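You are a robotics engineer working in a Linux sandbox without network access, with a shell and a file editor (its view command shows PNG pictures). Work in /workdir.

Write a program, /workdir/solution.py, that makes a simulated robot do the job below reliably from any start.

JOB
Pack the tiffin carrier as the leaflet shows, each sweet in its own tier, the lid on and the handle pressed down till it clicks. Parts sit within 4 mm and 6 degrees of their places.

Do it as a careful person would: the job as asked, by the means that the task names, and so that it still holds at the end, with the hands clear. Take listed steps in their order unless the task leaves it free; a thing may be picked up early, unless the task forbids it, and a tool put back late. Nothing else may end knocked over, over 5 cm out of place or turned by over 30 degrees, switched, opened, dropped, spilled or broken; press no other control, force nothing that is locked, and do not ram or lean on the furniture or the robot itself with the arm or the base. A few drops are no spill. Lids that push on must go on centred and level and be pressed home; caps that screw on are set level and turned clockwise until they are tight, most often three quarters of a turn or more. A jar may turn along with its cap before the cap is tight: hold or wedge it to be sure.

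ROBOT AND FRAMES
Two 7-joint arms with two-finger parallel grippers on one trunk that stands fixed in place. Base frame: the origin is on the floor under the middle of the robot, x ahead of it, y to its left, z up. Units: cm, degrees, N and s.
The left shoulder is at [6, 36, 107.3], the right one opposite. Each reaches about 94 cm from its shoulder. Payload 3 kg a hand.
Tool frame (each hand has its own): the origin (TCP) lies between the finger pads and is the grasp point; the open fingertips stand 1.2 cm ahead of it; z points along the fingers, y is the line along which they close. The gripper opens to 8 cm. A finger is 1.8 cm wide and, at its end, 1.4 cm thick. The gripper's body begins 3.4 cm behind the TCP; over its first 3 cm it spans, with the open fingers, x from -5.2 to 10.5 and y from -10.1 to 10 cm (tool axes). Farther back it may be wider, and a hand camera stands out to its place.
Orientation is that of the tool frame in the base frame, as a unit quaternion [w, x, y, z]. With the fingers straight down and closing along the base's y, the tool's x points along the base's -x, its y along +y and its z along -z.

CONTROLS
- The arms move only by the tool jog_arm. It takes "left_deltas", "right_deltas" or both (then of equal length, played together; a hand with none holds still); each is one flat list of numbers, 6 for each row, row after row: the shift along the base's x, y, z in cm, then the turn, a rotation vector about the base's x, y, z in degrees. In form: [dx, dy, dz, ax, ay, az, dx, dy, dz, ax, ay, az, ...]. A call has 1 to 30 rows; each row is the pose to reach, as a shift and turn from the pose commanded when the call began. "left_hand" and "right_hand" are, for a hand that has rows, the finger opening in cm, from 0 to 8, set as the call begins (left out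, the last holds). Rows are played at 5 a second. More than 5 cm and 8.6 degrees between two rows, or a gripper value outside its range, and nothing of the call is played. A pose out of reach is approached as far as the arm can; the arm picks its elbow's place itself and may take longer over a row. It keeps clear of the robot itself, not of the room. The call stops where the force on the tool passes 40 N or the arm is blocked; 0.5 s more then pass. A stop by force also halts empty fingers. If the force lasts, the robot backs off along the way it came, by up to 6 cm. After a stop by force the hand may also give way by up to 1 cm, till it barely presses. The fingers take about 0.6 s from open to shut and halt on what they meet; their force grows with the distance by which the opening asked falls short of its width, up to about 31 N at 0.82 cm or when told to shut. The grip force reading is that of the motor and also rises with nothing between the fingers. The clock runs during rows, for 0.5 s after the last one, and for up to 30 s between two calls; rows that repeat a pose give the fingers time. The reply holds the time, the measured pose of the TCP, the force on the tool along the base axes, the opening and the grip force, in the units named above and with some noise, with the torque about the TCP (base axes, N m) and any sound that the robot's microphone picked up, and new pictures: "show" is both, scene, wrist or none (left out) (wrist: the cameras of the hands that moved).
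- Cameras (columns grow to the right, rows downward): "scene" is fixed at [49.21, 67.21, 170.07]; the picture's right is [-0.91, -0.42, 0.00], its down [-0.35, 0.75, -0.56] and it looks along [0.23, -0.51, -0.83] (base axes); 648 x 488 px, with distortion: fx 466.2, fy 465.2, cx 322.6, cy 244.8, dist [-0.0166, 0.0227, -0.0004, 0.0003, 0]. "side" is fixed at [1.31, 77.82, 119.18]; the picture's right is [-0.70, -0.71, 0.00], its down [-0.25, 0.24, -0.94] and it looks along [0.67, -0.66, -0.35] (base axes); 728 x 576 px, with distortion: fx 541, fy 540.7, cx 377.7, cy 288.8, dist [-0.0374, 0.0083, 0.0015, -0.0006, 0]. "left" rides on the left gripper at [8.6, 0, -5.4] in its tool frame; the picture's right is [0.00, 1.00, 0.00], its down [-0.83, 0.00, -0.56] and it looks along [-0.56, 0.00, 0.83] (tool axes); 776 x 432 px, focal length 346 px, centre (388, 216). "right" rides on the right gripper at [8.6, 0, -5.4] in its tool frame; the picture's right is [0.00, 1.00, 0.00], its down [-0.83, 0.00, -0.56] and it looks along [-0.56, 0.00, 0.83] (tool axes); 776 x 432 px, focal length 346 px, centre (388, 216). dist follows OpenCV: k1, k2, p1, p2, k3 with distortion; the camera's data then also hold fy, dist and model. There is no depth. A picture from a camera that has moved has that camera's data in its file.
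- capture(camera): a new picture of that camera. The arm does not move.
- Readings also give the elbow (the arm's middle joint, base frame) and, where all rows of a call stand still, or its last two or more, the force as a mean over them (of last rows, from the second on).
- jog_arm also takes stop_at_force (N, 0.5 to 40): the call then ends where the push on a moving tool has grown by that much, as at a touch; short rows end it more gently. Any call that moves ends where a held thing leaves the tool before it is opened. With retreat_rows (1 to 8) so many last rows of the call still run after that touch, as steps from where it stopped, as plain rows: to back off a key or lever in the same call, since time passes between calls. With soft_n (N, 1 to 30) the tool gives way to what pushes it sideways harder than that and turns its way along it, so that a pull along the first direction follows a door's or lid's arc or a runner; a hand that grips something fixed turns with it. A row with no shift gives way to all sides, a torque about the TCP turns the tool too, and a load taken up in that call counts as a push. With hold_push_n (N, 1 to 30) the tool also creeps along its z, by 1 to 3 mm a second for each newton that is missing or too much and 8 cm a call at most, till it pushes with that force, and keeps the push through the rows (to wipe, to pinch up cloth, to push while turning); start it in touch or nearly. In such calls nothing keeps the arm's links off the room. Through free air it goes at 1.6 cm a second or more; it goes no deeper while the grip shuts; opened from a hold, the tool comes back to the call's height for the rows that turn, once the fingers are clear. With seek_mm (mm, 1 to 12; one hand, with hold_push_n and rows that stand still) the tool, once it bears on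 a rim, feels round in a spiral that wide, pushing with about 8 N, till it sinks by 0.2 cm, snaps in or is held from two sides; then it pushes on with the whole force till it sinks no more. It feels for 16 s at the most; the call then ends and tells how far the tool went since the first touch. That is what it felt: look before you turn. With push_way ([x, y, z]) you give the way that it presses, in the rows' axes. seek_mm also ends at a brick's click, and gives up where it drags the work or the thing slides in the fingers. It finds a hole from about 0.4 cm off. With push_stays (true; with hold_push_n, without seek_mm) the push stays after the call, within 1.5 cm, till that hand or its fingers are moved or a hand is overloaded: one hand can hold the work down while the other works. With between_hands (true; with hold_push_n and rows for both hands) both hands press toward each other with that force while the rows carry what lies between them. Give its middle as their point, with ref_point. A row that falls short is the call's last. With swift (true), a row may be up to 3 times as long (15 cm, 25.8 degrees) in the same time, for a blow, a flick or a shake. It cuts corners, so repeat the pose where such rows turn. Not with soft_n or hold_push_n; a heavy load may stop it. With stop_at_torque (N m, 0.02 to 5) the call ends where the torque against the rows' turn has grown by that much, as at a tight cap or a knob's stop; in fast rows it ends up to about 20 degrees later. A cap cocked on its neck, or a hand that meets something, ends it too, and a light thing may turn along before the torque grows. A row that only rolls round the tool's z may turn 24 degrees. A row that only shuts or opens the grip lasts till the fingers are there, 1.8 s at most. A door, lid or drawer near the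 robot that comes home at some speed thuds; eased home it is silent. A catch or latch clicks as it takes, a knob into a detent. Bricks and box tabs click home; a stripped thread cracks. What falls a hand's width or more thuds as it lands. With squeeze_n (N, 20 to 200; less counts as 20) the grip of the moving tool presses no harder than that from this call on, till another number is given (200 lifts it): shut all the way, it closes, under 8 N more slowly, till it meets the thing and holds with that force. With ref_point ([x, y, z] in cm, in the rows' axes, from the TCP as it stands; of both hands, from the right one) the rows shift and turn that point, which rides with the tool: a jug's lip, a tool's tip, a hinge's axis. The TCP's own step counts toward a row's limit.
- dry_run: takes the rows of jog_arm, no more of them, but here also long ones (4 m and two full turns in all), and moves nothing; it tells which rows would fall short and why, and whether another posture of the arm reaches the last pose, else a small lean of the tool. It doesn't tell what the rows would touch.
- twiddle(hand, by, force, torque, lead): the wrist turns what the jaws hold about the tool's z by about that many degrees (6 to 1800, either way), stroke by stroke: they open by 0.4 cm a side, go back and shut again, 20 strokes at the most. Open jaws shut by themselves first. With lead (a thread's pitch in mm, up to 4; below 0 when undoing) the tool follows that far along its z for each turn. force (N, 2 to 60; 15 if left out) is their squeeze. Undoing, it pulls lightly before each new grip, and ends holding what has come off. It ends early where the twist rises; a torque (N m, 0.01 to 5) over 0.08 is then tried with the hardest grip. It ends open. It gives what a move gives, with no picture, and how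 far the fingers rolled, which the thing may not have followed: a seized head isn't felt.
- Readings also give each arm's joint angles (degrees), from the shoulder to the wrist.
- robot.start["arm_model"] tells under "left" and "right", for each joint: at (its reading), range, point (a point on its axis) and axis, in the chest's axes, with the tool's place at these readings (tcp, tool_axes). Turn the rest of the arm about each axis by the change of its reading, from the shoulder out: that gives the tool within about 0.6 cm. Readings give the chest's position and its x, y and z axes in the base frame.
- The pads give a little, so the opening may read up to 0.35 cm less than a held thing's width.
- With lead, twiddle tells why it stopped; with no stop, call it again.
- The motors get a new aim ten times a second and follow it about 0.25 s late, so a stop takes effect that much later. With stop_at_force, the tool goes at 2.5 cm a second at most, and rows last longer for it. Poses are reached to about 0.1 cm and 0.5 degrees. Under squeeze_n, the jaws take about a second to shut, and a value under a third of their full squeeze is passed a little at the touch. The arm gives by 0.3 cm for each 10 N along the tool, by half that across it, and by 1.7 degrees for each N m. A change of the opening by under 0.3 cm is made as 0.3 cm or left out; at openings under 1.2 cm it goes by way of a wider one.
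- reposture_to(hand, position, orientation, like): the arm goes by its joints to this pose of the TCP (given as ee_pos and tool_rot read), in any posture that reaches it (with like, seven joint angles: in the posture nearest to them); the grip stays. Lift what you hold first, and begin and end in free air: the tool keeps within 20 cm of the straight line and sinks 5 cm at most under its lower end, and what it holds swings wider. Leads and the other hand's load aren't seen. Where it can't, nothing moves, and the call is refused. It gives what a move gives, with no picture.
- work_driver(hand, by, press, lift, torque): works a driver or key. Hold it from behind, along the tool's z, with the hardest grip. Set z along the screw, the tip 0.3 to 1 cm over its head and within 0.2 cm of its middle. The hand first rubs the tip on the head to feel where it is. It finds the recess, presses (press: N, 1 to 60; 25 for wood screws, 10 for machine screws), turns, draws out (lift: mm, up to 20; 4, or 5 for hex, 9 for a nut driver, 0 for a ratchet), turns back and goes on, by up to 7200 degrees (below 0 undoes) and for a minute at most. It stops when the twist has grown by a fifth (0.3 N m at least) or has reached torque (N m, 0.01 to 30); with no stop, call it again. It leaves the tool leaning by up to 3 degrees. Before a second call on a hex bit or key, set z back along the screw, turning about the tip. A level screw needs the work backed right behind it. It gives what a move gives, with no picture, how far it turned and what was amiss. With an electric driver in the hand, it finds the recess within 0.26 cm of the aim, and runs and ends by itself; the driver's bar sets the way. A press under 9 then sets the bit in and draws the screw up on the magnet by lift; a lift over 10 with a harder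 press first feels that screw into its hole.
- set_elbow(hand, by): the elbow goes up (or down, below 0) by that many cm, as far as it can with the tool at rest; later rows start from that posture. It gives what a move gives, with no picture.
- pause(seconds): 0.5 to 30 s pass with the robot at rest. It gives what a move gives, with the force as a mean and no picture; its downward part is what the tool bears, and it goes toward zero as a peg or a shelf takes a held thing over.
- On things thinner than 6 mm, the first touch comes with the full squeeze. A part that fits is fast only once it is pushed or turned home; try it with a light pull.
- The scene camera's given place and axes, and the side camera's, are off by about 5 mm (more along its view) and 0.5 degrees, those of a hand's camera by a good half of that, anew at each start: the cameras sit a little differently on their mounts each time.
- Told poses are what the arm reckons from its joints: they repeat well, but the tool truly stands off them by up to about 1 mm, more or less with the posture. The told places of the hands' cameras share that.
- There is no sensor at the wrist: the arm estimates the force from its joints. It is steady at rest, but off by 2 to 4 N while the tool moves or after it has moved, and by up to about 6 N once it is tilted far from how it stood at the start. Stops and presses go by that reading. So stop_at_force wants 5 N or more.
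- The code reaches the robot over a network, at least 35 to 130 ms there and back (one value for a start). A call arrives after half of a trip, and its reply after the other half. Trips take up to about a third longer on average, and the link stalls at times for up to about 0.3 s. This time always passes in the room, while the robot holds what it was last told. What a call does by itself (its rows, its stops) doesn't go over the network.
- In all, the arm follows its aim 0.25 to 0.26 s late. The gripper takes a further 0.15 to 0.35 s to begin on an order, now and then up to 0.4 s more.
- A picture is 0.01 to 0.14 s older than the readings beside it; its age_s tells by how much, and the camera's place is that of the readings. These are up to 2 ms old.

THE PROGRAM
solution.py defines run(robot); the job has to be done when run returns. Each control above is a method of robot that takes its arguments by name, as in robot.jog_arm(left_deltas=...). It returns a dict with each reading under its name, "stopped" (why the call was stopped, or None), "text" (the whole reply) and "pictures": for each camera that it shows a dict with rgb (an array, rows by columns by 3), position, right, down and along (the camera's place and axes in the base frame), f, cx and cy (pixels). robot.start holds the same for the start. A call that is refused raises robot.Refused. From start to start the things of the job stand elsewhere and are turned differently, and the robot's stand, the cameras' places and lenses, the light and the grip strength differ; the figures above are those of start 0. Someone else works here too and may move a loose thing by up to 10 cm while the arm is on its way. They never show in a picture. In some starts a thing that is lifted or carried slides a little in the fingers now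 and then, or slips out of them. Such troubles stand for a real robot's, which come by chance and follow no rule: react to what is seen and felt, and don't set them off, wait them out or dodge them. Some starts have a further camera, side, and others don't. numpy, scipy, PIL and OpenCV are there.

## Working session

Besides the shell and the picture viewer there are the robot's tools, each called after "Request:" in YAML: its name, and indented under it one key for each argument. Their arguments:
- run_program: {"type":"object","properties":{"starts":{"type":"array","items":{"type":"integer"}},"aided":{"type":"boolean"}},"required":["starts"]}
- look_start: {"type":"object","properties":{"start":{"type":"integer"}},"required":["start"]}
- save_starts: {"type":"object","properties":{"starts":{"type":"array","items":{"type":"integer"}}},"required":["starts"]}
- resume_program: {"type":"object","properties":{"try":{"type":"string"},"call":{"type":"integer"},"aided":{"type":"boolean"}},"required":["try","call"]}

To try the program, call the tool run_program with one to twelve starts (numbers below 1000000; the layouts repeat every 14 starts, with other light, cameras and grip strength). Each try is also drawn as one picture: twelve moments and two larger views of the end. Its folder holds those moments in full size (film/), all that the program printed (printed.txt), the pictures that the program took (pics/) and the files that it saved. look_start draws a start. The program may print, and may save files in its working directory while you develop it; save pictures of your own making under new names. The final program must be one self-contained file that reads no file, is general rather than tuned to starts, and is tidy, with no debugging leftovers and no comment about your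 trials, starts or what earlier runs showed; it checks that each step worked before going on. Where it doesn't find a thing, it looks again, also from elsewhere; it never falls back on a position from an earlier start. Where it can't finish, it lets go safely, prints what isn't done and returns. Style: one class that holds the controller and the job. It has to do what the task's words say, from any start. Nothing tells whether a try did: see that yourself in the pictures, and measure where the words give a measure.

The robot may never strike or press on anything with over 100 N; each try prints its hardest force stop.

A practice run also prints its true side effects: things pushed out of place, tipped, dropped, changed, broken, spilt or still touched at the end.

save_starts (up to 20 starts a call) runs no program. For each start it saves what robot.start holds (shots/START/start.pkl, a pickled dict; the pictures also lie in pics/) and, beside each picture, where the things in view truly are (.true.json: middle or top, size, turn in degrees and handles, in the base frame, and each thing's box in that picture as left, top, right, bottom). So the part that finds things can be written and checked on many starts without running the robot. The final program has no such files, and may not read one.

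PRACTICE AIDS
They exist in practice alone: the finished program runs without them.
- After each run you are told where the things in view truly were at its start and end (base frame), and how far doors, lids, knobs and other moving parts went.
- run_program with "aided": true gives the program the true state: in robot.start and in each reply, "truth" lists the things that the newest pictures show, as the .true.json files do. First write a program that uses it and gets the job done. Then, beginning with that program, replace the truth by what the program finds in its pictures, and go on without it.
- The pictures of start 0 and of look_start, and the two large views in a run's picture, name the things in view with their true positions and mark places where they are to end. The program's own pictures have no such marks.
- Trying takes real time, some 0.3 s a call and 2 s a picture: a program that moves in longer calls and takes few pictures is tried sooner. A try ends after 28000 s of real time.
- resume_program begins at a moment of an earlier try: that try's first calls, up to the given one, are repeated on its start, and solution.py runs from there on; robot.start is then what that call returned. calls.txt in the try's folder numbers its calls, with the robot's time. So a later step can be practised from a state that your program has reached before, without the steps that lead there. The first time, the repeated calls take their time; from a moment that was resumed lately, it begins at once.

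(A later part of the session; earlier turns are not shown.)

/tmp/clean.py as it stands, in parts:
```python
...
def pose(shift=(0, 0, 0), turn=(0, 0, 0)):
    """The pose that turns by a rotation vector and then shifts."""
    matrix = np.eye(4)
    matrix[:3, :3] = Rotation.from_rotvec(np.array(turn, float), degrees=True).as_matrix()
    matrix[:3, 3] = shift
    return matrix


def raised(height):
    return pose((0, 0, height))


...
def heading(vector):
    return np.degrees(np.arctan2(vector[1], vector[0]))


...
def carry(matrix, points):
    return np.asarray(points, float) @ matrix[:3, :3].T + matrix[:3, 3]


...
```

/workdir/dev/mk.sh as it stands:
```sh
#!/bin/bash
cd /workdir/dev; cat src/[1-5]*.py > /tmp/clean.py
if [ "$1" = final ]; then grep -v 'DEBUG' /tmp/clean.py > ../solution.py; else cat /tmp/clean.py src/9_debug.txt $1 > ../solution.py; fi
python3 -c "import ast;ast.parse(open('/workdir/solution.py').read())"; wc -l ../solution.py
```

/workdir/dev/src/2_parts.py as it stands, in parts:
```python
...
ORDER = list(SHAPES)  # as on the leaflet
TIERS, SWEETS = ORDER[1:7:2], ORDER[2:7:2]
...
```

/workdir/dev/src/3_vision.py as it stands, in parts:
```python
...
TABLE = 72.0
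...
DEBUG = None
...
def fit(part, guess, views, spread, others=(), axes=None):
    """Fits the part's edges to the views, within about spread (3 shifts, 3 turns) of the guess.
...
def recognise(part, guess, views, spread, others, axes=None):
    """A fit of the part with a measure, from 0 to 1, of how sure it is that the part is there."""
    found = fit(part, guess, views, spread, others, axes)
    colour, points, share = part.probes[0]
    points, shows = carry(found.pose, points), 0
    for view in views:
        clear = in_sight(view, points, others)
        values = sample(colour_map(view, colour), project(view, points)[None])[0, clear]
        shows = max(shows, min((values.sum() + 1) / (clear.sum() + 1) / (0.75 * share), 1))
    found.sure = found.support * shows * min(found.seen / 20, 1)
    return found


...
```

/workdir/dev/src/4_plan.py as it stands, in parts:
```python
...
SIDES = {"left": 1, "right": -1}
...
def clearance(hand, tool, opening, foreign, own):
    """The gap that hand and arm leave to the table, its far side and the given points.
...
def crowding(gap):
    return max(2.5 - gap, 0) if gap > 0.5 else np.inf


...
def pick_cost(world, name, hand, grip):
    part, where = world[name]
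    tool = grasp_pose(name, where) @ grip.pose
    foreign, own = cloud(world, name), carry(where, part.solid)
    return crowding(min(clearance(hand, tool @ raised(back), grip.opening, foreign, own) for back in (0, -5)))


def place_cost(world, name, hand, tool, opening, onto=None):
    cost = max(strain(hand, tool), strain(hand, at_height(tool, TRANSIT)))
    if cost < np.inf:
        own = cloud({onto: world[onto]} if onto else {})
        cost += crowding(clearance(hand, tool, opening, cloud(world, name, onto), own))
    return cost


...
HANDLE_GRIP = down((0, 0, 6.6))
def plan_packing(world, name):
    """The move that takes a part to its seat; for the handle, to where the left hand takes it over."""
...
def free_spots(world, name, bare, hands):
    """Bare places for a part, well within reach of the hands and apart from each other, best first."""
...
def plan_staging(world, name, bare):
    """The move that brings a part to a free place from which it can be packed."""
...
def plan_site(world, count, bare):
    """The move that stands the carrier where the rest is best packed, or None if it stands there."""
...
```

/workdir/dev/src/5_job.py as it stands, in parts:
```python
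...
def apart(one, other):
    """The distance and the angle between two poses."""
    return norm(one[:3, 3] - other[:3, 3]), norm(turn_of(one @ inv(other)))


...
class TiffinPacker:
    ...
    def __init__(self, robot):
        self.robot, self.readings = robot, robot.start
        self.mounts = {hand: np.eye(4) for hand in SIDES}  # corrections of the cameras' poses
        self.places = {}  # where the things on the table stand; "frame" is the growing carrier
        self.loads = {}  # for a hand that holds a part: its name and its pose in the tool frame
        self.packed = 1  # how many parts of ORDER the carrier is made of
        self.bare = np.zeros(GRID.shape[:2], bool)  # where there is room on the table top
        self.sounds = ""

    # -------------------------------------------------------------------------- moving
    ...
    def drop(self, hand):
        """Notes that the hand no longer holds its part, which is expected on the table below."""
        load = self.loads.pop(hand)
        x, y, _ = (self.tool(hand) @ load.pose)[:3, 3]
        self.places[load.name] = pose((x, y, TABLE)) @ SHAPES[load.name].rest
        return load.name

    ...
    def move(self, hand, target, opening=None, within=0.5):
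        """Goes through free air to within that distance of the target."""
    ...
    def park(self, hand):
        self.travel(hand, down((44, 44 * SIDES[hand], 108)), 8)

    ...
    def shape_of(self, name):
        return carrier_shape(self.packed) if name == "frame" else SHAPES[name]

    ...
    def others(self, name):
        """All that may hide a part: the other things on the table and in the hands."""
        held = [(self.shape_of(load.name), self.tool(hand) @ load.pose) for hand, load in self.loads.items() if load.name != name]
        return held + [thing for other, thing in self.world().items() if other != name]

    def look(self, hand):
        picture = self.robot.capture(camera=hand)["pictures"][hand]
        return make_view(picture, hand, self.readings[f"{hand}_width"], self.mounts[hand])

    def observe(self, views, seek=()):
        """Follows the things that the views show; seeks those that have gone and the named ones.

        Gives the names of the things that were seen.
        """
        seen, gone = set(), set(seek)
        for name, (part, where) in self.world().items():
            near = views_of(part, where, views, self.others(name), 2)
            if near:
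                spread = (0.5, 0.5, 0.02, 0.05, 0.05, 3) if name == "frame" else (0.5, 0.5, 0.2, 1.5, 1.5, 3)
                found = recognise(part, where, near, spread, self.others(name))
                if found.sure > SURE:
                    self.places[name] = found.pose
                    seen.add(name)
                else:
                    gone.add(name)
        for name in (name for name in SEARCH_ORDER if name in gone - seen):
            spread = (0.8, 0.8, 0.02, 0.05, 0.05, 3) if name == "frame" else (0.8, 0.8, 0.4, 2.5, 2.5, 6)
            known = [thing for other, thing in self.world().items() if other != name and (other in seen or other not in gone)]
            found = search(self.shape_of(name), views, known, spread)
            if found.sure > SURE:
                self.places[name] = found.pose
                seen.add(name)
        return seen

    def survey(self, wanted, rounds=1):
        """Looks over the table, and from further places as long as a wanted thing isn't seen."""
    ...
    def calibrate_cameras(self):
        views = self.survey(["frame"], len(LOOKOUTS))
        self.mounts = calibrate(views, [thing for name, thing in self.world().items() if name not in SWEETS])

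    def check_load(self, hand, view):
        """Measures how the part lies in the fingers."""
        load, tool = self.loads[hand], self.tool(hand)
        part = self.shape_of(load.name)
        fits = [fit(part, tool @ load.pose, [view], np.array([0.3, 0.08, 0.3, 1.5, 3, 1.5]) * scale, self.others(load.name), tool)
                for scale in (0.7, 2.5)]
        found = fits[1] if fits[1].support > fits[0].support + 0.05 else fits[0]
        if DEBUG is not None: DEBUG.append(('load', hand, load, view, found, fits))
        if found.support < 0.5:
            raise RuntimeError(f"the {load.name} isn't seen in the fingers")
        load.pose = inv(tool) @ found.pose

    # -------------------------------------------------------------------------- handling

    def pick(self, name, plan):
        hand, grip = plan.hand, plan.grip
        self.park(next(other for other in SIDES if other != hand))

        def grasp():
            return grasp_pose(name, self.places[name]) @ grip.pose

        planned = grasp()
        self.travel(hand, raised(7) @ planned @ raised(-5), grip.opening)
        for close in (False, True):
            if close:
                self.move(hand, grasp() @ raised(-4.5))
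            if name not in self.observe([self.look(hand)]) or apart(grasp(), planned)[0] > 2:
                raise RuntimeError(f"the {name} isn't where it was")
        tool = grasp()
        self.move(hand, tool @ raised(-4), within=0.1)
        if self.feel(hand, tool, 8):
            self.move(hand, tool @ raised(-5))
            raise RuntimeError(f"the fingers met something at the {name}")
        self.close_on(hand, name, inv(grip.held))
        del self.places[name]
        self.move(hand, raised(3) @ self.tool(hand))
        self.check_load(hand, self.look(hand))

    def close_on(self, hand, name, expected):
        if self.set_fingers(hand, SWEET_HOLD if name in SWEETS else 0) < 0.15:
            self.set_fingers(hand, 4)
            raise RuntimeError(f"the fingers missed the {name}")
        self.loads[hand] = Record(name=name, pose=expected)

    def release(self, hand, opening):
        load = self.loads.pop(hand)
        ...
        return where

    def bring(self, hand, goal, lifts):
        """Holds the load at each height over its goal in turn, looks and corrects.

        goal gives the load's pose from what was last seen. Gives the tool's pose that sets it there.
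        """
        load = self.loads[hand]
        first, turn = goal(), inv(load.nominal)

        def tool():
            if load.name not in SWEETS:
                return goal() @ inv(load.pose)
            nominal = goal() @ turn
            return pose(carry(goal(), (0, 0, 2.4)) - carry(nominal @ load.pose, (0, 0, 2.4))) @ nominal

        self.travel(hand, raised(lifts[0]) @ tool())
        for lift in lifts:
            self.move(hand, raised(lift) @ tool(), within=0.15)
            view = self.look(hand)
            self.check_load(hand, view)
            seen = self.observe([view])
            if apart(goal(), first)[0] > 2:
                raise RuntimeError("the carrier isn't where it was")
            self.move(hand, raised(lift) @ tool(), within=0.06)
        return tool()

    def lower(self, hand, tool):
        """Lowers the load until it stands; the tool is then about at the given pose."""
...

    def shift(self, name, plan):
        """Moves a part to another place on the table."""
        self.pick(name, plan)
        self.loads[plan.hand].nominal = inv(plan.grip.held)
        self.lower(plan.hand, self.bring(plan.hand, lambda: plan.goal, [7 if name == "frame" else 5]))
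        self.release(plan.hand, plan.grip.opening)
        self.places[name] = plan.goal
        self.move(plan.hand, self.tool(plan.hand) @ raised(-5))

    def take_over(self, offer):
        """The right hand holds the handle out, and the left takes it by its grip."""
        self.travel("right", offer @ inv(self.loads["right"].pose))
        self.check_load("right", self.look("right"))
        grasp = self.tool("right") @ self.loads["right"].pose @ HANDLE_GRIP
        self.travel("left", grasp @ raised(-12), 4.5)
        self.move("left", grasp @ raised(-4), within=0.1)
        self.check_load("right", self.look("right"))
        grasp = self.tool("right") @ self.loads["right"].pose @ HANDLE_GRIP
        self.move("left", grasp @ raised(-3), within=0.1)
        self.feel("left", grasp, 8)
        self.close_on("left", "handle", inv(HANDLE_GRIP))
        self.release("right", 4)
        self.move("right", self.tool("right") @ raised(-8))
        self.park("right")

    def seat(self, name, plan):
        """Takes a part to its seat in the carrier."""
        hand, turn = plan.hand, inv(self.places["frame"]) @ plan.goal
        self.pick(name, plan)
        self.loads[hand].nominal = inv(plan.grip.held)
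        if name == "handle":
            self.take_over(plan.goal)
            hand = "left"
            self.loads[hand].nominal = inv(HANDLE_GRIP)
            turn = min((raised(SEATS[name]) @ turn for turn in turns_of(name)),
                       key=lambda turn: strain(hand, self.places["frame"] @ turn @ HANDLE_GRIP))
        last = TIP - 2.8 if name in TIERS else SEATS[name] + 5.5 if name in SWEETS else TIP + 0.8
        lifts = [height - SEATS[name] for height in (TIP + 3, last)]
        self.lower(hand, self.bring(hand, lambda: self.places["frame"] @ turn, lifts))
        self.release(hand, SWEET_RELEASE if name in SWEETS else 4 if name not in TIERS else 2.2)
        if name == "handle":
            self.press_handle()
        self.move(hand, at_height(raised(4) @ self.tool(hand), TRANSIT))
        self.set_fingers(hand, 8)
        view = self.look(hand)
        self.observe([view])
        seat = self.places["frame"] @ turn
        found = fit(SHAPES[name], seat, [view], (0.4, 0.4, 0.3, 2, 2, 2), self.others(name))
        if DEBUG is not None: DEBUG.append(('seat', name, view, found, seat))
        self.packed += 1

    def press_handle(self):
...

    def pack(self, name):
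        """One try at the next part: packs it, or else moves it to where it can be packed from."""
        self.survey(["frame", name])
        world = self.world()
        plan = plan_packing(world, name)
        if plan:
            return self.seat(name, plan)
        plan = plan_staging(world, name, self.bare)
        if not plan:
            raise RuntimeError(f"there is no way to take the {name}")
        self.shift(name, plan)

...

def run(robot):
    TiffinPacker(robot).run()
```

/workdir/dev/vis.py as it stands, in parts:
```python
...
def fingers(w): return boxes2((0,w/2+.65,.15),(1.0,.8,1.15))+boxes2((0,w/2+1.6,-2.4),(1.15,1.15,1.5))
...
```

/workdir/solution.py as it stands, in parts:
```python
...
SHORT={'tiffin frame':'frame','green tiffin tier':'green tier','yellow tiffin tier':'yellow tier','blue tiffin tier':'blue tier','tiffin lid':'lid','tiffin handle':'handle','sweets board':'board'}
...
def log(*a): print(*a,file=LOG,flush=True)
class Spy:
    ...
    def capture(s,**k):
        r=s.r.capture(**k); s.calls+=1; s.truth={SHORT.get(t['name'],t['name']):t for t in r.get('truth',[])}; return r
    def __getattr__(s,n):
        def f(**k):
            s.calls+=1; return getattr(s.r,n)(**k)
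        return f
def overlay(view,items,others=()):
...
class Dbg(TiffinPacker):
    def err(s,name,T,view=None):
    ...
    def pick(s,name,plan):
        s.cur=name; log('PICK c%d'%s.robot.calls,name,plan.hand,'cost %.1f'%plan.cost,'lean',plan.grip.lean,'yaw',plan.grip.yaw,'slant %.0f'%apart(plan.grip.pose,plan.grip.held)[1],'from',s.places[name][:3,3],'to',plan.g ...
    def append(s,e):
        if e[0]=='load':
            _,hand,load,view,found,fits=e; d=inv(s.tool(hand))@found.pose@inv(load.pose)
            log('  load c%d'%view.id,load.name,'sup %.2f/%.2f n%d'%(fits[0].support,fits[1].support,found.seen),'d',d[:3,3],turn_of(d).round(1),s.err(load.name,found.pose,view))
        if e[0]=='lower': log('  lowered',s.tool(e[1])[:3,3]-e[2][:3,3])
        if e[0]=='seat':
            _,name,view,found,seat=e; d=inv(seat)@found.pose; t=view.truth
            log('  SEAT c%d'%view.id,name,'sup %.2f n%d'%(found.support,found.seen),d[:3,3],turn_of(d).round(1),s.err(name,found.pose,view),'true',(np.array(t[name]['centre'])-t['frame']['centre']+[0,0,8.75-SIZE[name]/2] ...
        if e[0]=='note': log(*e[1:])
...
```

```bash
cd /workdir/dev && python3 - <<'E'
s=open('src/3_vision.py').read()
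s=s.replace('''    """A fit of the part with a measure, from 0 to 1, of how sure it is that the part is there."""
    found = fit(part, guess, views, spread, others, axes)
    colour, points, share = part.probes[0]
    points, shows = carry(found.pose, points), 0
''','''    """A fit of the part with a measure, from 0 to 1, of how sure it is that the part is there.

    The fewer of its edges are in sight, the more its colour has to show.
    """
    found = fit(part, guess, views, spread, others, axes)
    colour, points, share = part.probes[0]
    points, shows = carry(found.pose, points), min(found.seen / len(views) / 100, 1) ** 2
''')
open('src/3_vision.py','w').write(s)

s=open('src/4_plan.py').read()
s=s.replace('''    return crowding(min(clearance(hand, tool @ raised(back), grip.opening, foreign, own) for back in (0, -5)))
''','''    askew = 15 * abs(where[:3, 2] @ tool[:3, 1]) * (name in SWEETS)
    return askew + crowding(min(clearance(hand, tool @ raised(back), grip.opening, foreign, own) for back in (0, -5)))
''')
open('src/4_plan.py','w').write(s)

s=open('src/5_job.py').read()
s=s.replace('''        self.packed = 1  #''','''        self.calibrated = self.sited = False
        self.packed = 1  #''')
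s=s.replace('''                    self.places[name] = found.pose
                    seen.add(name)
                else:''','''                    self.note(name, found.pose)
                    seen.add(name)
                else:''')
s=s.replace('''                self.places[name] = found.pose
                seen.add(name)
        return seen''','''                self.note(name, found.pose)
                seen.add(name)
        return seen''')
s=s.replace('''    def observe(self''','''    def note(self, name, where):
        self.places[name] = pose((*where[:2, 3], TABLE), (0, 0, heading(where[:, 0]))) if name == "frame" else where

    def observe(self''')
s=s.replace('''for name, thing in self.world().items() if name not in SWEETS])
''','''for name, thing in self.world().items() if name not in SWEETS])
        self.calibrated = True
''')
a=s.index('    def check_load'); b=s.index('    # -------------------------------------------------------------------------- handling')
s=s[:a]+'''    def fit_load(self, hand, view):
        load, tool = self.loads[hand], self.tool(hand)
        part, guess = self.shape_of(load.name), tool @ load.pose @ inv(load.bias)
        fits = [fit(part, guess, [view], np.array([0.3, 0.08, 0.3, 1.5, 3, 1.5]) * scale, self.others(load.name), tool)
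                for scale in (0.7, 2.5)]
        found = fits[1] if fits[1].support > fits[0].support + 0.05 else fits[0]
        if DEBUG is not None: DEBUG.append(('load', hand, load, view, found, fits))
        if found.support < 0.5:
            raise RuntimeError(f"the {load.name} isn't seen in the fingers")
        return inv(tool) @ found.pose

    def check_load(self, hand, view):
        """Measures how the part lies in the fingers."""
        self.loads[hand].pose = self.fit_load(hand, view) @ self.loads[hand].bias

'''+s[b:]
s=s.replace('''        self.close_on(hand, name, inv(grip.held))
        del self.places[name]
''','''        self.close_on(hand, name, inv(grip.held))
        where = self.places.pop(name)
        if name in SWEETS:
            # From so near, the uneven cup fits a little off; only later changes of the fit count.
            load = self.loads[hand]
            load.pose = inv(tool) @ where
            load.bias = inv(self.fit_load(hand, self.look(hand))) @ load.pose
''')
s=s.replace("Record(name=name, pose=expected)","Record(name=name, pose=expected, nominal=expected, bias=np.eye(4))")
s=s.replace("        self.loads[plan.hand].nominal = inv(plan.grip.held)\n","").replace("        self.loads[hand].nominal = inv(plan.grip.held)\n","").replace("            self.loads[hand].nominal = inv(HANDLE_GRIP)\n","")
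s=s.replace('''            if apart(goal(), first)[0] > 2:
''','''            if apart(goal(), first)[0] > 2 or onto and onto not in seen:
''').replace("def bring(self, hand, goal, lifts):","def bring(self, hand, goal, lifts, onto=None):").replace('''self.places["frame"] @ turn, lifts))''','''self.places["frame"] @ turn, lifts, "frame"))''')
a=s.index('    def shift('); b=s.index('    def take_over')
s=s[:a]+'''    def set_down(self, hand, goal, opening):
        name = self.loads[hand].name
        self.lower(hand, self.bring(hand, lambda: goal, [7 if name == "frame" else 5]))
        self.release(hand, opening)
        self.places[name] = goal
        self.move(hand, self.tool(hand) @ raised(-5))

    def shift(self, name, plan):
        """Moves a part to another place on the table."""
        self.pick(name, plan)
        self.set_down(plan.hand, plan.goal, plan.grip.opening)

    def unload(self, hand):
        """Puts what the hand still holds on a free place of the table."""
        load = self.loads[hand]
        part, opening = self.shape_of(load.name), self.readings[f"{hand}_width"] + 2
        if opening < 2.15:
            return self.drop(hand)
        world = {**self.world(), load.name: (part, self.tool(hand) @ load.pose)}
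        goals = [(cost, pose(spot, (0, 0, yaw)) @ part.rest)
                 for cost, spot in free_spots(world, load.name, self.bare, {hand: (72, 99)}) for yaw in range(0, 360, 30)]
        self.set_down(hand, min(goals, key=lambda goal: goal[0] + place_cost(world, load.name, hand, goal[1] @ inv(load.pose), opening))[1], opening)

'''+s[b:]
s=s.replace('''        self.lower(hand, self.bring(hand, lambda: self.places''','''        self.sounds = ""
        self.lower(hand, self.bring(hand, lambda: self.places''')
s=s.replace('''        if name == "handle":
            self.press_handle()''','''        if name == "handle" and "snap" not in self.sounds:
            self.press_handle()''')
s=s.replace('''        view = self.look(hand)
        self.observe([view])
        seat''','''        view = self.look(hand)
        self.packed += 1
        self.observe([view])
        self.packed -= 1
        seat''')
a=s.index('    def pack(self'); b=s.index('def run(robot)')
s=s[:a]+'''    def advance(self):
        """Takes the next step: frees the hands, stands the carrier well, or moves the next part."""
        for hand in list(self.loads):
            self.unload(hand)
        if not self.calibrated:
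            self.calibrate_cameras()
        name = ORDER[self.packed]
        self.survey(["frame", name] if self.sited else ["frame", *ORDER[self.packed:]])
        world = self.world()
        if not self.sited:
            plan = plan_site(world, self.packed, self.bare)
            if plan:
                self.shift("frame", plan)
            self.sited = True
        elif plan := plan_packing(world, name):
            self.seat(name, plan)
        elif plan := plan_staging(world, name, self.bare):
            self.shift(name, plan)
        else:
            self.sited = False
            raise RuntimeError(f"there is no way to bring the {name} to the carrier")

    def run(self):
        tries = [0] * len(ORDER)
        while self.packed < len(ORDER) and tries[self.packed] < 6:
            tries[self.packed] += 1
            try:
                self.advance()
            except (RuntimeError, self.robot.Refused) as trouble:
                print(f"Trouble: {trouble}.")
                if DEBUG is not None: DEBUG.append(('note', 'TROUBLE c%d' % self.robot.calls, trouble))
        for hand in SIDES:
            self.park(hand)


'''+s[b:]
open('src/5_job.py','w').write(s)

s=open('src/9_debug.txt').read()
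s=s.replace("d=inv(s.tool(hand))@found.pose@inv(load.pose)","d=inv(s.tool(hand))@found.pose@load.bias@inv(load.pose)").replace("s.err(load.name,found.pose,view))","s.err(load.name,found.pose@load.bias,view))")
s=s.replace("s.truth={SHORT.get(t['name'],t['name']):t for t in r.get('truth',[])}; return r","""s.truth={SHORT.get(t['name'],t['name']):t for t in r.get('truth',[])}
        for n,t in s.truth.items():
            o=s.last.get(n); s.last[n]=t
            if o and n!=getattr(DEBUG,'cur','') and norm(np.subtract(o['centre'],t['centre']))>0.5 and not (n==s.prev): log('  TRUE-MOVE c%d'%s.calls,n,o['centre'],t['centre'],o['yaw'],t['yaw'],t['tilt'])
        return r""").replace("s.n=0;","s.n=0; s.last={}; s.prev='';")
s=s.replace("s.cur=name; log(","s.robot.prev=getattr(s,'cur',''); s.cur=name; log(")
open('src/9_debug.txt','w').write(s)
E
./mk.sh
```

```text
1191 ../solution.py
```

Request:
run_program:
  starts: [1,2,3,4,5,6,7,8]
  aided: true

```text
start 1: the program ran to its end; ended at 164 s after 93 calls; force stops 0; side effects: none; picture: runs/013_start1/film.png
truly, at the start (base frame, cm): tiffin frame middle [71.6, 10.5, 80.7], turned 84.0 degrees; green tiffin tier middle [84.0, 28.2, 74.6], turned -108.0 degrees; palm cake middle [62.9, -25.4, 74.1], turned 52.0 degrees; yellow tiffin tier middle [64.8, 41.8, 74.6], turned -78.0 degrees; cotton cake middle [61.8, -14.0, 74.4], turned 171.0 degrees; blue tiffin tier middle [85.4, -3.4, 74.6], turned -86.0 degrees; coconut custard middle [66.4, 25.8, 73.6], turned 72.0 degrees; tiffin lid middle [82.1, 48.7, 73.8], turned 146.0 degrees; tiffin handle middle [78.5, -21.3, 73.3], turned 161.0 degrees; sweets board middle [62.4, -12.6, 72.4], turned -84.0 degrees
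truly, at the end (base frame, cm): tiffin frame middle [67.7, 8.4, 80.7], turned 88.0 degrees; green tiffin tier middle [84.0, 28.2, 74.6], turned -108.0 degrees; palm cake middle [62.9, -25.4, 74.1], turned 52.0 degrees; yellow tiffin tier middle [64.8, 41.8, 74.6], turned -78.0 degrees; cotton cake middle [61.8, -14.0, 74.4], turned 171.0 degrees; blue tiffin tier middle [85.4, -3.4, 74.6], turned -86.0 degrees; coconut custard middle [66.4, 25.8, 73.6], turned 72.0 degrees; tiffin lid middle [82.1, 48.7, 73.8], turned 146.0 degrees; tiffin handle middle [78.5, -21.3, 73.3], turned 161.0 degrees
Trouble: can't find the frame.
Trouble: can't find the frame.
Trouble: can't find the frame.
Trouble: can't find the frame.
Trouble: the frame slipped out of the fingers.
t 164.1 calls 93 packed 1

start 2: the program ran to its end; ended at 512 s after 354 calls; force stops 0; side effects: pinto sweet white on the floor; picture: runs/013_start2/film.png
truly, at the start (base frame, cm): tiffin frame middle [82.5, 24.8, 80.7], turned 26.0 degrees; green tiffin tier middle [81.2, 59.3, 74.6], turned 71.0 degrees; palm cake middle [71.2, -18.1, 73.6], turned 16.0 degrees; yellow tiffin tier middle [71.4, 41.3, 74.6], turned 168.0 degrees; cotton cake middle [65.0, 20.9, 74.4], turned -179.0 degrees; blue tiffin tier middle [83.7, 5.9, 74.6], turned -31.0 degrees; coconut custard middle [58.9, -1.8, 73.6], turned -68.0 degrees; tiffin lid middle [63.7, 63.3, 73.8], turned -72.0 degrees; tiffin handle middle [90.3, -14.6, 73.3], turned 140.0 degrees; sweets board middle [65.9, 10.1, 72.4], turned -76.0 degrees
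truly, at the end (base frame, cm): tiffin frame middle [82.6, 24.8, 80.7], turned 26.0 degrees; green tiffin tier middle [82.5, 24.8, 74.9], turned 26.0 degrees; palm cake middle [82.4, 25.1, 74.5], turned -31.0 degrees; yellow tiffin tier middle [82.6, 24.9, 79.7], turned -154.0 degrees; cotton cake middle [82.8, 24.7, 79.3], turned -180.0 degrees; blue tiffin tier middle [82.5, 24.9, 84.5], turned 26.0 degrees; coconut custard middle [46.8, -19.1, 2.4], turned 138.0 degrees; tiffin lid middle [63.7, 63.3, 73.8], turned -72.0 degrees; tiffin handle middle [90.3, -14.6, 73.3], turned 140.0 degrees
Trouble: the green tier slipped out of the fingers.
Trouble: the fingers met something at the green tier.
Trouble: the blue tier isn't seen in the fingers.
Trouble: the coconut custard isn't where it was.
Trouble: the coconut custard slipped out of the fingers.
Trouble: can't find the coconut custard.
Trouble: can't find the coconut custard.
Trouble: can't find the coconut custard.
Trouble: can't find the coconut custard.
t 512.2 calls 354 packed 6

start 3: the program ran to its end; ended at 507 s after 364 calls; force stops 0; side effects: none; picture: runs/013_start3/film.png
truly, at the start (base frame, cm): tiffin frame middle [80.9, 12.3, 80.7], turned -84.0 degrees; green tiffin tier middle [84.9, 32.8, 74.6], turned -174.0 degrees; palm cake middle [66.0, -19.3, 74.1], turned 74.0 degrees; yellow tiffin tier middle [65.6, 31.6, 74.6], turned -24.0 degrees; cotton cake middle [66.6, 16.9, 73.6], turned -112.0 degrees; blue tiffin tier middle [82.0, -8.0, 74.6], turned -23.0 degrees; coconut custard middle [58.8, 18.6, 73.6], turned 89.0 degrees; tiffin lid middle [86.5, 56.3, 73.8], turned 140.0 degrees; tiffin handle middle [79.7, -23.0, 73.3], turned 170.0 degrees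; sweets board middle [64.6, -6.8, 72.4], turned -85.0 degrees
truly, at the end (base frame, cm): tiffin frame middle [75.0, 6.9, 80.7], turned -91.0 degrees; green tiffin tier middle [75.1, 6.8, 74.9], turned -91.0 degrees; palm cake middle [75.2, 7.0, 74.5], turned 7.0 degrees; yellow tiffin tier middle [75.0, 6.9, 79.7], turned -91.0 degrees; cotton cake middle [75.0, 6.5, 79.3], turned -143.0 degrees; blue tiffin tier middle [75.0, 6.9, 84.5], turned -91.0 degrees; coconut custard middle [75.5, 6.4, 84.1], turned 141.0 degrees; tiffin lid middle [75.0, 6.8, 88.3], turned 79.0 degrees; tiffin handle middle [75.0, 6.9, 91.5], turned -91.0 degrees
Trouble: the green tier slipped out of the fingers.
t 507.4 calls 364 packed 9

start 4: the program ran to its end; ended at 484 s after 370 calls; force stops 0; side effects: pinto handle on the floor; picture: runs/013_start4/film.png
truly, at the start (base frame, cm): tiffin frame middle [83.0, 14.7, 80.7], turned 151.0 degrees; green tiffin tier middle [87.6, 38.8, 74.6], turned 74.0 degrees; palm cake middle [74.7, -31.9, 73.6], turned 152.0 degrees; yellow tiffin tier middle [65.8, 34.5, 74.6], turned 4.0 degrees; cotton cake middle [59.9, -9.9, 74.4], turned 47.0 degrees; blue tiffin tier middle [86.7, -7.3, 74.6], turned 105.0 degrees; coconut custard middle [74.9, -22.6, 73.6], turned 96.0 degrees; tiffin lid middle [70.8, 52.0, 73.8], turned -179.0 degrees; tiffin handle middle [71.8, -3.6, 73.3], turned 87.0 degrees; sweets board middle [61.5, -2.7, 72.4], turned -91.0 degrees
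truly, at the end (base frame, cm): tiffin frame middle [62.0, 16.0, 80.7], turned -90.0 degrees; green tiffin tier middle [61.9, 16.0, 74.9], turned -90.0 degrees; palm cake middle [62.2, 15.7, 74.5], turned 143.0 degrees; yellow tiffin tier middle [61.9, 16.0, 79.7], turned -90.0 degrees; cotton cake middle [61.9, 16.1, 79.3], turned 48.0 degrees; blue tiffin tier middle [61.9, 16.2, 84.5], turned -159.0 degrees; coconut custard middle [61.6, 15.9, 84.1], turned 157.0 degrees; tiffin lid middle [61.8, 16.2, 88.3], turned 151.0 degrees; tiffin handle middle [14.3, -26.7, 1.3], turned -168.0 degrees
Trouble: the blue tier slipped out of the fingers.
Trouble: the fingers met something at the blue tier.
Trouble: the handle slipped out of the fingers.
Trouble: the handle isn't where it was.
Trouble: the handle isn't where it was.
Trouble: the handle isn't where it was.
Trouble: the handle isn't where it was.
Trouble: the handle isn't where it was.
t 484.4 calls 370 packed 8

start 5: the program ran to its end; ended at 559 s after 397 calls; force stops 0; side effects: none; picture: runs/013_start5/film.png
truly, at the start (base frame, cm): tiffin frame middle [81.7, 13.3, 80.7], turned 107.0 degrees; green tiffin tier middle [82.9, 34.5, 74.6], turned 5.0 degrees; palm cake middle [67.9, 6.7, 73.6], turned 141.0 degrees; yellow tiffin tier middle [64.1, 23.4, 74.6], turned -36.0 degrees; cotton cake middle [57.7, -11.5, 73.6], turned -47.0 degrees; blue tiffin tier middle [79.2, -12.7, 74.6], turned -88.0 degrees; coconut custard middle [60.8, -22.6, 74.1], turned 69.0 degrees; tiffin lid middle [90.7, 50.8, 73.8], turned 180.0 degrees; tiffin handle middle [79.6, -30.0, 73.3], turned -148.0 degrees; sweets board middle [64.5, -10.0, 72.4], turned -90.0 degrees
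truly, at the end (base frame, cm): tiffin frame middle [66.0, 58.0, 80.7], turned 87.0 degrees; green tiffin tier middle [66.0, 58.0, 74.9], turned 87.0 degrees; palm cake middle [66.0, 57.9, 74.5], turned -28.0 degrees; yellow tiffin tier middle [66.0, 57.9, 79.7], turned -92.0 degrees; cotton cake middle [66.5, 57.0, 79.3], turned -12.0 degrees; blue tiffin tier middle [66.0, 58.0, 84.5], turned -93.0 degrees; coconut custard middle [65.4, 58.7, 84.1], turned 44.0 degrees; tiffin lid middle [66.0, 57.9, 88.3], turned -62.0 degrees; tiffin handle middle [66.0, 58.0, 91.5], turned -93.0 degrees
Trouble: the palm cake slipped out of the fingers.
Trouble: the carrier isn't where it was.
t 558.9 calls 397 packed 9

start 6: the program ran to its end; ended at 536 s after 368 calls; force stops 0; side effects: none; picture: runs/013_start6/film.png
truly, at the start (base frame, cm): tiffin frame middle [82.7, 10.3, 80.7], turned 100.0 degrees; green tiffin tier middle [85.9, 29.7, 74.6], turned 10.0 degrees; palm cake middle [65.7, -15.0, 74.4], turned 54.0 degrees; yellow tiffin tier middle [63.2, 28.7, 74.6], turned -121.0 degrees; cotton cake middle [62.8, 12.6, 73.6], turned 58.0 degrees; blue tiffin tier middle [79.8, -13.1, 74.6], turned -164.0 degrees; coconut custard middle [66.1, 3.9, 73.6], turned -127.0 degrees; tiffin lid middle [73.9, 48.9, 73.8], turned -48.0 degrees; tiffin handle middle [81.7, -33.7, 73.3], turned 8.0 degrees; sweets board middle [65.3, -16.1, 72.4], turned -90.0 degrees
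truly, at the end (base frame, cm): tiffin frame middle [78.1, 13.9, 80.7], turned 90.0 degrees; green tiffin tier middle [78.1, 13.9, 74.9], turned -90.0 degrees; palm cake middle [78.2, 14.3, 74.5], turned -36.0 degrees; yellow tiffin tier middle [78.1, 13.9, 79.7], turned -90.0 degrees; cotton cake middle [78.2, 13.9, 79.3], turned 29.0 degrees; blue tiffin tier middle [78.1, 13.9, 84.5], turned -89.0 degrees; coconut custard middle [78.1, 14.1, 84.1], turned 173.0 degrees; tiffin lid middle [78.1, 14.0, 88.3], turned -77.0 degrees; tiffin handle middle [78.1, 13.9, 91.5], turned -90.0 degrees
Trouble: the green tier isn't where it was.
t 535.6 calls 368 packed 9

start 7: the program ran to its end; ended at 610 s after 431 calls; force stops 0; side effects: none; picture: runs/013_start7/film.png
truly, at the start (base frame, cm): tiffin frame middle [83.4, 18.8, 80.7], turned -110.0 degrees; green tiffin tier middle [85.2, 37.1, 74.6], turned 20.0 degrees; palm cake middle [63.1, 5.2, 73.6], turned -22.0 degrees; yellow tiffin tier middle [66.2, 29.1, 74.6], turned -68.0 degrees; cotton cake middle [71.6, 13.2, 73.6], turned 92.0 degrees; blue tiffin tier middle [87.0, -2.4, 74.6], turned -89.0 degrees; coconut custard middle [65.2, -10.0, 74.4], turned -42.0 degrees; tiffin lid middle [70.0, 55.9, 73.8], turned 119.0 degrees; tiffin handle middle [90.1, -20.8, 73.3], turned 1.0 degrees; sweets board middle [68.7, -12.4, 72.4], turned -79.0 degrees
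truly, at the end (base frame, cm): tiffin frame middle [63.2, 71.1, 80.7], turned -90.0 degrees; green tiffin tier middle [63.2, 71.1, 74.9], turned 90.0 degrees; palm cake middle [63.1, 71.0, 74.5], turned 101.0 degrees; yellow tiffin tier middle [63.2, 71.1, 79.7], turned -90.0 degrees; cotton cake middle [63.3, 71.0, 79.3], turned 138.0 degrees; blue tiffin tier middle [63.2, 71.2, 84.5], turned -90.0 degrees; coconut custard middle [63.5, 70.6, 84.1], turned -37.0 degrees; tiffin lid middle [63.2, 71.2, 88.3], turned -151.0 degrees; tiffin handle middle [63.2, 71.1, 91.5], turned -90.0 degrees
Trouble: the palm cake isn't where it was.
Trouble: the handle slipped out of the fingers.
t 609.7 calls 431 packed 9

start 8: the program ran to its end; ended at 490 s after 353 calls; force stops 0; side effects: none; picture: runs/013_start8/film.png
truly, at the start (base frame, cm): tiffin frame middle [82.8, 16.9, 80.7], turned 146.0 degrees; green tiffin tier middle [79.8, 39.8, 74.6], turned 156.0 degrees; palm cake middle [60.3, 19.3, 73.6], turned 69.0 degrees; yellow tiffin tier middle [62.3, 35.6, 74.6], turned 101.0 degrees; cotton cake middle [58.8, 2.9, 74.1], turned -121.0 degrees; blue tiffin tier middle [81.5, -1.6, 74.6], turned -91.0 degrees; coconut custard middle [71.9, -25.2, 73.6], turned -157.0 degrees; tiffin lid middle [80.0, 57.0, 73.8], turned -109.0 degrees; tiffin handle middle [85.2, -22.1, 73.3], turned -116.0 degrees; sweets board middle [64.5, -5.0, 72.4], turned -90.0 degrees
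truly, at the end (base frame, cm): tiffin frame middle [65.1, 72.1, 80.7], turned -91.0 degrees; green tiffin tier middle [65.0, 72.0, 74.9], turned -91.0 degrees; palm cake middle [65.0, 71.9, 74.5], turned -172.0 degrees; yellow tiffin tier middle [65.1, 72.1, 79.7], turned 90.0 degrees; cotton cake middle [65.3, 71.8, 79.3], turned -168.0 degrees; blue tiffin tier middle [65.1, 72.1, 84.5], turned -90.0 degrees; coconut custard middle [65.1, 72.0, 84.1], turned 10.0 degrees; tiffin lid middle [65.1, 72.1, 88.3], turned -94.0 degrees; tiffin handle middle [65.1, 72.1, 91.5], turned -91.0 degrees
t 490.3 calls 353 packed 9
```

```bash
cd /workdir/runs && for s in 1 2 3 4 5 7; do echo "=== $s"; grep -n -B3 -A1 'TROUBLE' 013_start$s/log.txt | cut -c1-170 | head -48; grep TRUE-MOVE 013_start$s/log.txt | head -8; done
```

```text
=== 1
1:TROUBLE c14 can't find the frame
2:TROUBLE c27 can't find the frame
3:TROUBLE c41 can't find the frame
4:TROUBLE c55 can't find the frame
5-PICK c73 frame left cost 1.2 lean 0 yaw -90 slant 0 from [71.65 10.47 72.  ] to [68.  8. 72.]
--
9-   c81 t147 l [72.3, 17.1, 87.46] F [-0.6, 1.0, 2.1] w 0.0 0.3 31.1  
10-  load c83 frame sup 0.94/0.94 n159 d [0.05 0.01 0.03] [-0.1 -0.3 -0. ] err[-0.02  0.02 -0.1 ] yaw0.2 tilt0.3/0
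11-   c86 t151 l [68.06, 14.58, 94.63] F [-0.1, -0.6, 1.1] w None 0.0 24.4 stopped in row 1 (left hand): the held thing  
12:TROUBLE c86 the frame slipped out of the fingers
=== 2
5-   c32 t56 l [75.97, 61.19, 75.97] F [1.7, -0.8, 0.6] w 0.0 0.4 40.1  
6-  load c34 green tier sup 0.73/0.86 n85 d [0.01 0.21 0.07] [-0.1  0.4 -0.4] err[-0.24  0.13 -0.1 ] yaw-0.9 tilt0.5/1
7-   c35 t60 l [75.91, 61.19, 97.98] F [0.0, -0.4, 0.6] w None 0.0 28.0 stopped in row 7 (left hand): the held thing  thud
8:TROUBLE c35 the green tier slipped out of the fingers
9-  obs c39 green tier err[-0.2   0.22  0.09] yaw-81.9 tilt1.2/0 MOVED ['green tier 2.4'] 
--
11-  obs c44 green tier err[-0.03  0.05 -0.09] yaw-82.0 tilt0.5/0  
12-  obs c46 green tier err[ 0.02 -0.06  0.02] yaw-81.8 tilt0.4/0  
13-   c48 t80 l [83.01, 52.52, 77.72] F [1.2, 0.0, -1.5] w None 2.99 0.1 stopped in row 8 (left hand): the force on th 
14:TROUBLE c49 the fingers met something at the green tier
15-  obs c55 green tier err[-0.    0.29 -0.05] yaw0.3 tilt0.3/0 MOVED ['green tier 1.0'] 
--
97-   c222 t308 l [81.03, 1.57, 75.83] F [1.6, 0.5, 0.2] w None 3.02 0.0  
98-   c223 t310 l [81.06, 1.6, 75.91] F [2.2, 1.3, 1.1] w 0.0 0.42 39.4  
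99-  load c225 blue tier sup 0.44/0.46 n85 d [ 0.08  0.05 -0.14] [1.1 0.2 0.8] err[-0.02  0.07 -0.07] yaw-1.1 tilt1.2/1
100:TROUBLE c225 the blue tier isn't seen in the fingers
101-  load c230 blue tier sup 0.57/0.67 n87 d [0.04 0.24 0.02] [ 0.6  0.1 -0.2] err[ 0.09  0.23 -0.06] yaw-0.8 tilt0.6/1
--
122-PICK c272 coconut custard left cost 1.2 lean 0 yaw 322.5 slant 0 from [58.98 -1.59 71.68] to [82.42 25.12 82.52]
123-  obs c276 coconut custard err[ 0.21  0.26 -0.16] yaw0.0 tilt1.9/0  
124-  obs c278 coconut custard err[-0.01  0.35  0.02] yaw0.0 tilt0.2/0 MOVED ['coconut custard 7.4'] 
125:TROUBLE c278 the coconut custard isn't where it was
126-  obs c283 coconut custard err[-0.06  0.21 -0.17] yaw0.0 tilt0.4/0 MOVED ['coconut custard 2.3'] 
--
132-  load c293 coconut custard sup 0.75/0.80 n48 d [-0.07  0.08  0.01] [-0.4 -0.5 -0. ] err[ 0.15  0.1  -0.23] yaw0.0 tilt0.6/0
133-  load c295 coconut custard sup 0.74/0.82 n50 d [-0.85  0.2   0.67] [ 0.3 -4.  -0. ] err[ 0.89 -0.41 -0.86] yaw0.0 tilt4.2/0
134-   c296 t403 l [65.5, -8.97, 80.67] F [1.6, -1.0, -1.2] w None 4.46 2.1 stopped in row 2 (left hand): the held thing  
135:TROUBLE c296 the coconut custard slipped out of the fingers
136-   c298 t407 l [55.95, 31.98, 109.97] F [1.5, -1.5, 1.2] w 8.0 7.96 0.0  thud, thud
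137-  obs c301 coconut custard UNSEEN  MISS ['coconut custard']
138-  obs c305 coconut custard UNSEEN  MISS ['coconut custard']
139-  obs c311 coconut custard UNSEEN  MISS ['coconut custard']
140:TROUBLE c311 can't find the coconut custard
141-  obs c315 coconut custard UNSEEN  MISS ['coconut custard']
142-  obs c319 coconut custard UNSEEN  MISS ['coconut custard']
143-  obs c325 coconut custard UNSEEN  MISS ['coconut custard']
144:TROUBLE c325 can't find the coconut custard
145-  obs c329 coconut custard UNSEEN  MISS ['coconut custard']
146-  obs c333 coconut custard UNSEEN  MISS ['coconut custard']
147-  obs c339 coconut custard UNSEEN  MISS ['coconut custard']
148:TROUBLE c339 can't find the coconut custard
149-  obs c343 coconut custard UNSEEN  MISS ['coconut custard']
150-  obs c347 coconut custard UNSEEN  MISS ['coconut custard']
151-  obs c352 coconut custard UNSEEN  MISS ['coconut custard']
152:TROUBLE c352 can't find the coconut custard
=== 3
16-   c52 t86 l [84.14, 38.11, 76.1] F [-0.9, -0.5, 0.9] w None 3.04 0.0  
17-   c53 t88 l [84.15, 38.12, 76.15] F [-0.1, -0.1, 1.8] w 0.0 0.42 41.1  
18-   c54 t89 l [84.16, 38.07, 79.13] F [-0.9, -0.5, 0.4] w None 0.0 29.1 stopped in row 2 (left hand): the held thing  
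19:TROUBLE c54 the green tier slipped out of the fingers
20-PICK c60 green tier left cost 3.0 lean 10 yaw 180 slant 0 from [84.69 32.74 72.02] to [74.88  6.84 72.32]
=== 4
82-   c187 t262 r [81.36, -8.73, 76.15] F [-1.0, -0.6, 3.0] w None 3.6 0.1  
83-   c188 t264 r [81.33, -8.74, 76.08] F [-0.9, -1.7, 2.4] w 0.0 0.4 42.2  
84-   c189 t265 r [81.37, -8.7, 79.13] F [0.2, 1.7, 1.6] w None 0.0 32.6 stopped in row 2 (right hand): the held thing 
85:TROUBLE c189 the blue tier slipped out of the fingers
86-PICK c194 blue tier right cost 4.6 lean -20 yaw 360 slant 0 from [86.56 -7.3  71.93] to [61.87 16.09 81.92]
87-  obs c198 blue tier err[-0.08 -0.    0.04] yaw74.4 tilt0.1/0  
88-  obs c200 blue tier err[-0.05  0.01  0.04] yaw78.4 tilt0.2/0  
89-   c202 t283 r [86.3, -12.68, 77.57] F [-2.8, 0.9, 2.3] w None 3.01 0.2 stopped in row 7 (right hand): the force on t 
90:TROUBLE c203 the fingers met something at the blue tier
91-PICK c208 blue tier right cost 4.4 lean -20 yaw 360 slant 0 from [86.1  -7.32 71.98] to [61.84 16.06 81.92]
--
144-   c319 t422 r [68.76, -10.09, 74.38] F [0.0, 0.3, 2.2] w 0.0 1.3 42.0  
145-  load c321 handle sup 0.91/0.93 n53 d [ 0.06  0.02 -0.01] [0.3 0.5 0.1] err[-0.2  -0.    0.06] yaw0.2 tilt98.9/98
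146-   c323 t426 r [69.85, -10.3, 98.02] F [-0.4, 1.4, 1.4] w None 0.0 31.6 stopped in row 4 (right hand): the held thing thud
147:TROUBLE c323 the handle slipped out of the fingers
148-   c324 t428 r [55.93, -15.99, 109.98] F [1.1, 1.3, 0.6] w 8.0 8.0 0.0  thud
149-  obs c327 handle err[36.78 18.78 71.76] yaw89.0 tilt98.5/98 MOVED ['handle 22.5'] 
150-PICK c327 handle right cost 1.4 lean 0 yaw -90 slant 0 from [47.44 -8.62 73.62] to [ 68. -12.  86.]
151-  obs c331 handle UNSEEN  MISS ['handle']
152:TROUBLE c331 the handle isn't where it was
153-PICK c336 handle right cost 1.4 lean 0 yaw -90 slant 0 from [47.46 -8.32 73.73] to [ 68. -12.  86.]
154-  obs c340 handle UNSEEN  MISS ['handle']
155:TROUBLE c340 the handle isn't where it was
156-PICK c345 handle right cost 1.4 lean 0 yaw -90 slant 0 from [47.36 -8.49 73.58] to [ 68. -12.  86.]
157-  obs c349 handle UNSEEN  MISS ['handle']
158:TROUBLE c349 the handle isn't where it was
159-PICK c354 handle right cost 1.4 lean 0 yaw -90 slant 0 from [47.34 -8.62 73.62] to [ 68. -12.  86.]
160-  obs c358 handle UNSEEN  MISS ['handle']
161:TROUBLE c358 the handle isn't where it was
162-PICK c363 handle right cost 1.4 lean 0 yaw -90 slant 0 from [47.31 -8.52 73.6 ] to [ 68. -12.  86.]
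163-  obs c367 handle UNSEEN  MISS ['handle']
164:TROUBLE c367 the handle isn't where it was
=== 5
33-  load c86 palm cake sup 0.80/0.78 n46 d [ 0.08  0.04 -0.07] [-0.4 -2.1 -0. ] err[ 0.14 -0.11 -0.03] yaw0.0 tilt2.2/0
34-  load c88 palm cake sup 0.78/0.79 n46 d [ 0.02  0.03 -0.02] [ 0. -0.  0.] err[ 0.04 -0.16 -0.03] yaw0.0 tilt0.2/0
35-   c90 t142 l [66.95, 32.29, 98.01] F [0.4, -1.8, -0.5] w None 4.46 2.6 stopped in row 10 (left hand): the held thing 
36:TROUBLE c90 the palm cake slipped out of the fingers
37-   c91 t143 l [56.04, 31.97, 109.95] F [0.3, 2.0, -1.3] w 8.0 7.97 0.1  thud
--
139-  load c294 lid sup 0.94/0.88 n48 d [-0.16 -0.01 -0.06] [0.3 1.6 0.1] err[-0.11 -0.12 -0.1 ] yaw0.0 tilt0.4/0
140-  load c300 lid sup 0.98/0.94 n48 d [ 0.29  0.02 -0.1 ] [-0.3 -0.  -0.2] err[-0.03  0.05  0.13] yaw0.0 tilt0.2/0
141-  obs c300 frame UNSEEN  
142:TROUBLE c300 the carrier isn't where it was
143-  load c305 lid sup 0.96/0.94 n47 d [-0.25  0.01  0.12] [ 0.1 -0.2  0. ] err[ 0.08 -0.07 -0.11] yaw0.0 tilt0.1/0
=== 7
29-PICK c74 palm cake left cost 0.9 lean 0 yaw 292.5 slant 0 from [63.22  5.2  71.95] to [63.   70.99 72.92]
30-  obs c78 palm cake err[ 0.   -0.02 -0.  ] yaw0.0 tilt0.1/0  
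31-  obs c80 palm cake UNSEEN  MISS ['palm cake', 'coconut custard']
32:TROUBLE c80 the palm cake isn't where it was
33-  obs c85 palm cake err[-0.03 -0.12  0.03] yaw0.0 tilt0.3/0 MOVED ['palm cake 7.7'] 
--
153-   c340 t472 l [68.01, -7.76, 90.99] F [-3.3, 0.5, -1.2] w 0.0 1.68 34.0  
154-   c341 t474 r [74.58, -11.68, 87.18] F [-0.8, 0.0, 3.7] w 4.0 3.99 0.0  
155-   c346 t485 l [65.43, 34.07, 98.65] F [-1.2, -0.4, -1.5] w None 0.0 25.1 stopped in row 15 (left hand): the held thing thud
156:TROUBLE c346 the handle slipped out of the fingers
157-  obs c351 handle err[-0.06 -0.11  0.16] yaw-0.0 tilt98.1/98 MOVED ['handle 12.0'] 
```

```bash
cd /workdir/runs && ls 013_start2 | grep -v pkl; sed -n 36,60p 013_start2/calls.txt | cut -c1-220
```

```text
calls.txt
film
film.png
log.txt
pics
printed.txt
solution.py
36 62.3 s jog_arm
37 62.3 s capture
38 64.9 s jog_arm
39 64.9 s capture
40 68.4 s jog_arm
41 72.9 s jog_arm
42 74.5 s jog_arm
43 75.6 s jog_arm
44 75.7 s capture
45 76.8 s jog_arm
46 76.8 s capture
47 77.8 s jog_arm
48 79.9 s jog_arm
49 81.4 s jog_arm
50 83.5 s jog_arm
51 88.1 s jog_arm
52 89.6 s jog_arm
53 89.7 s capture
54 92.4 s jog_arm
55 92.4 s capture
56 96.8 s jog_arm
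57 99.7 s jog_arm
58 101.0 s jog_arm
59 101.0 s capture
60 102.3 s jog_arm
```

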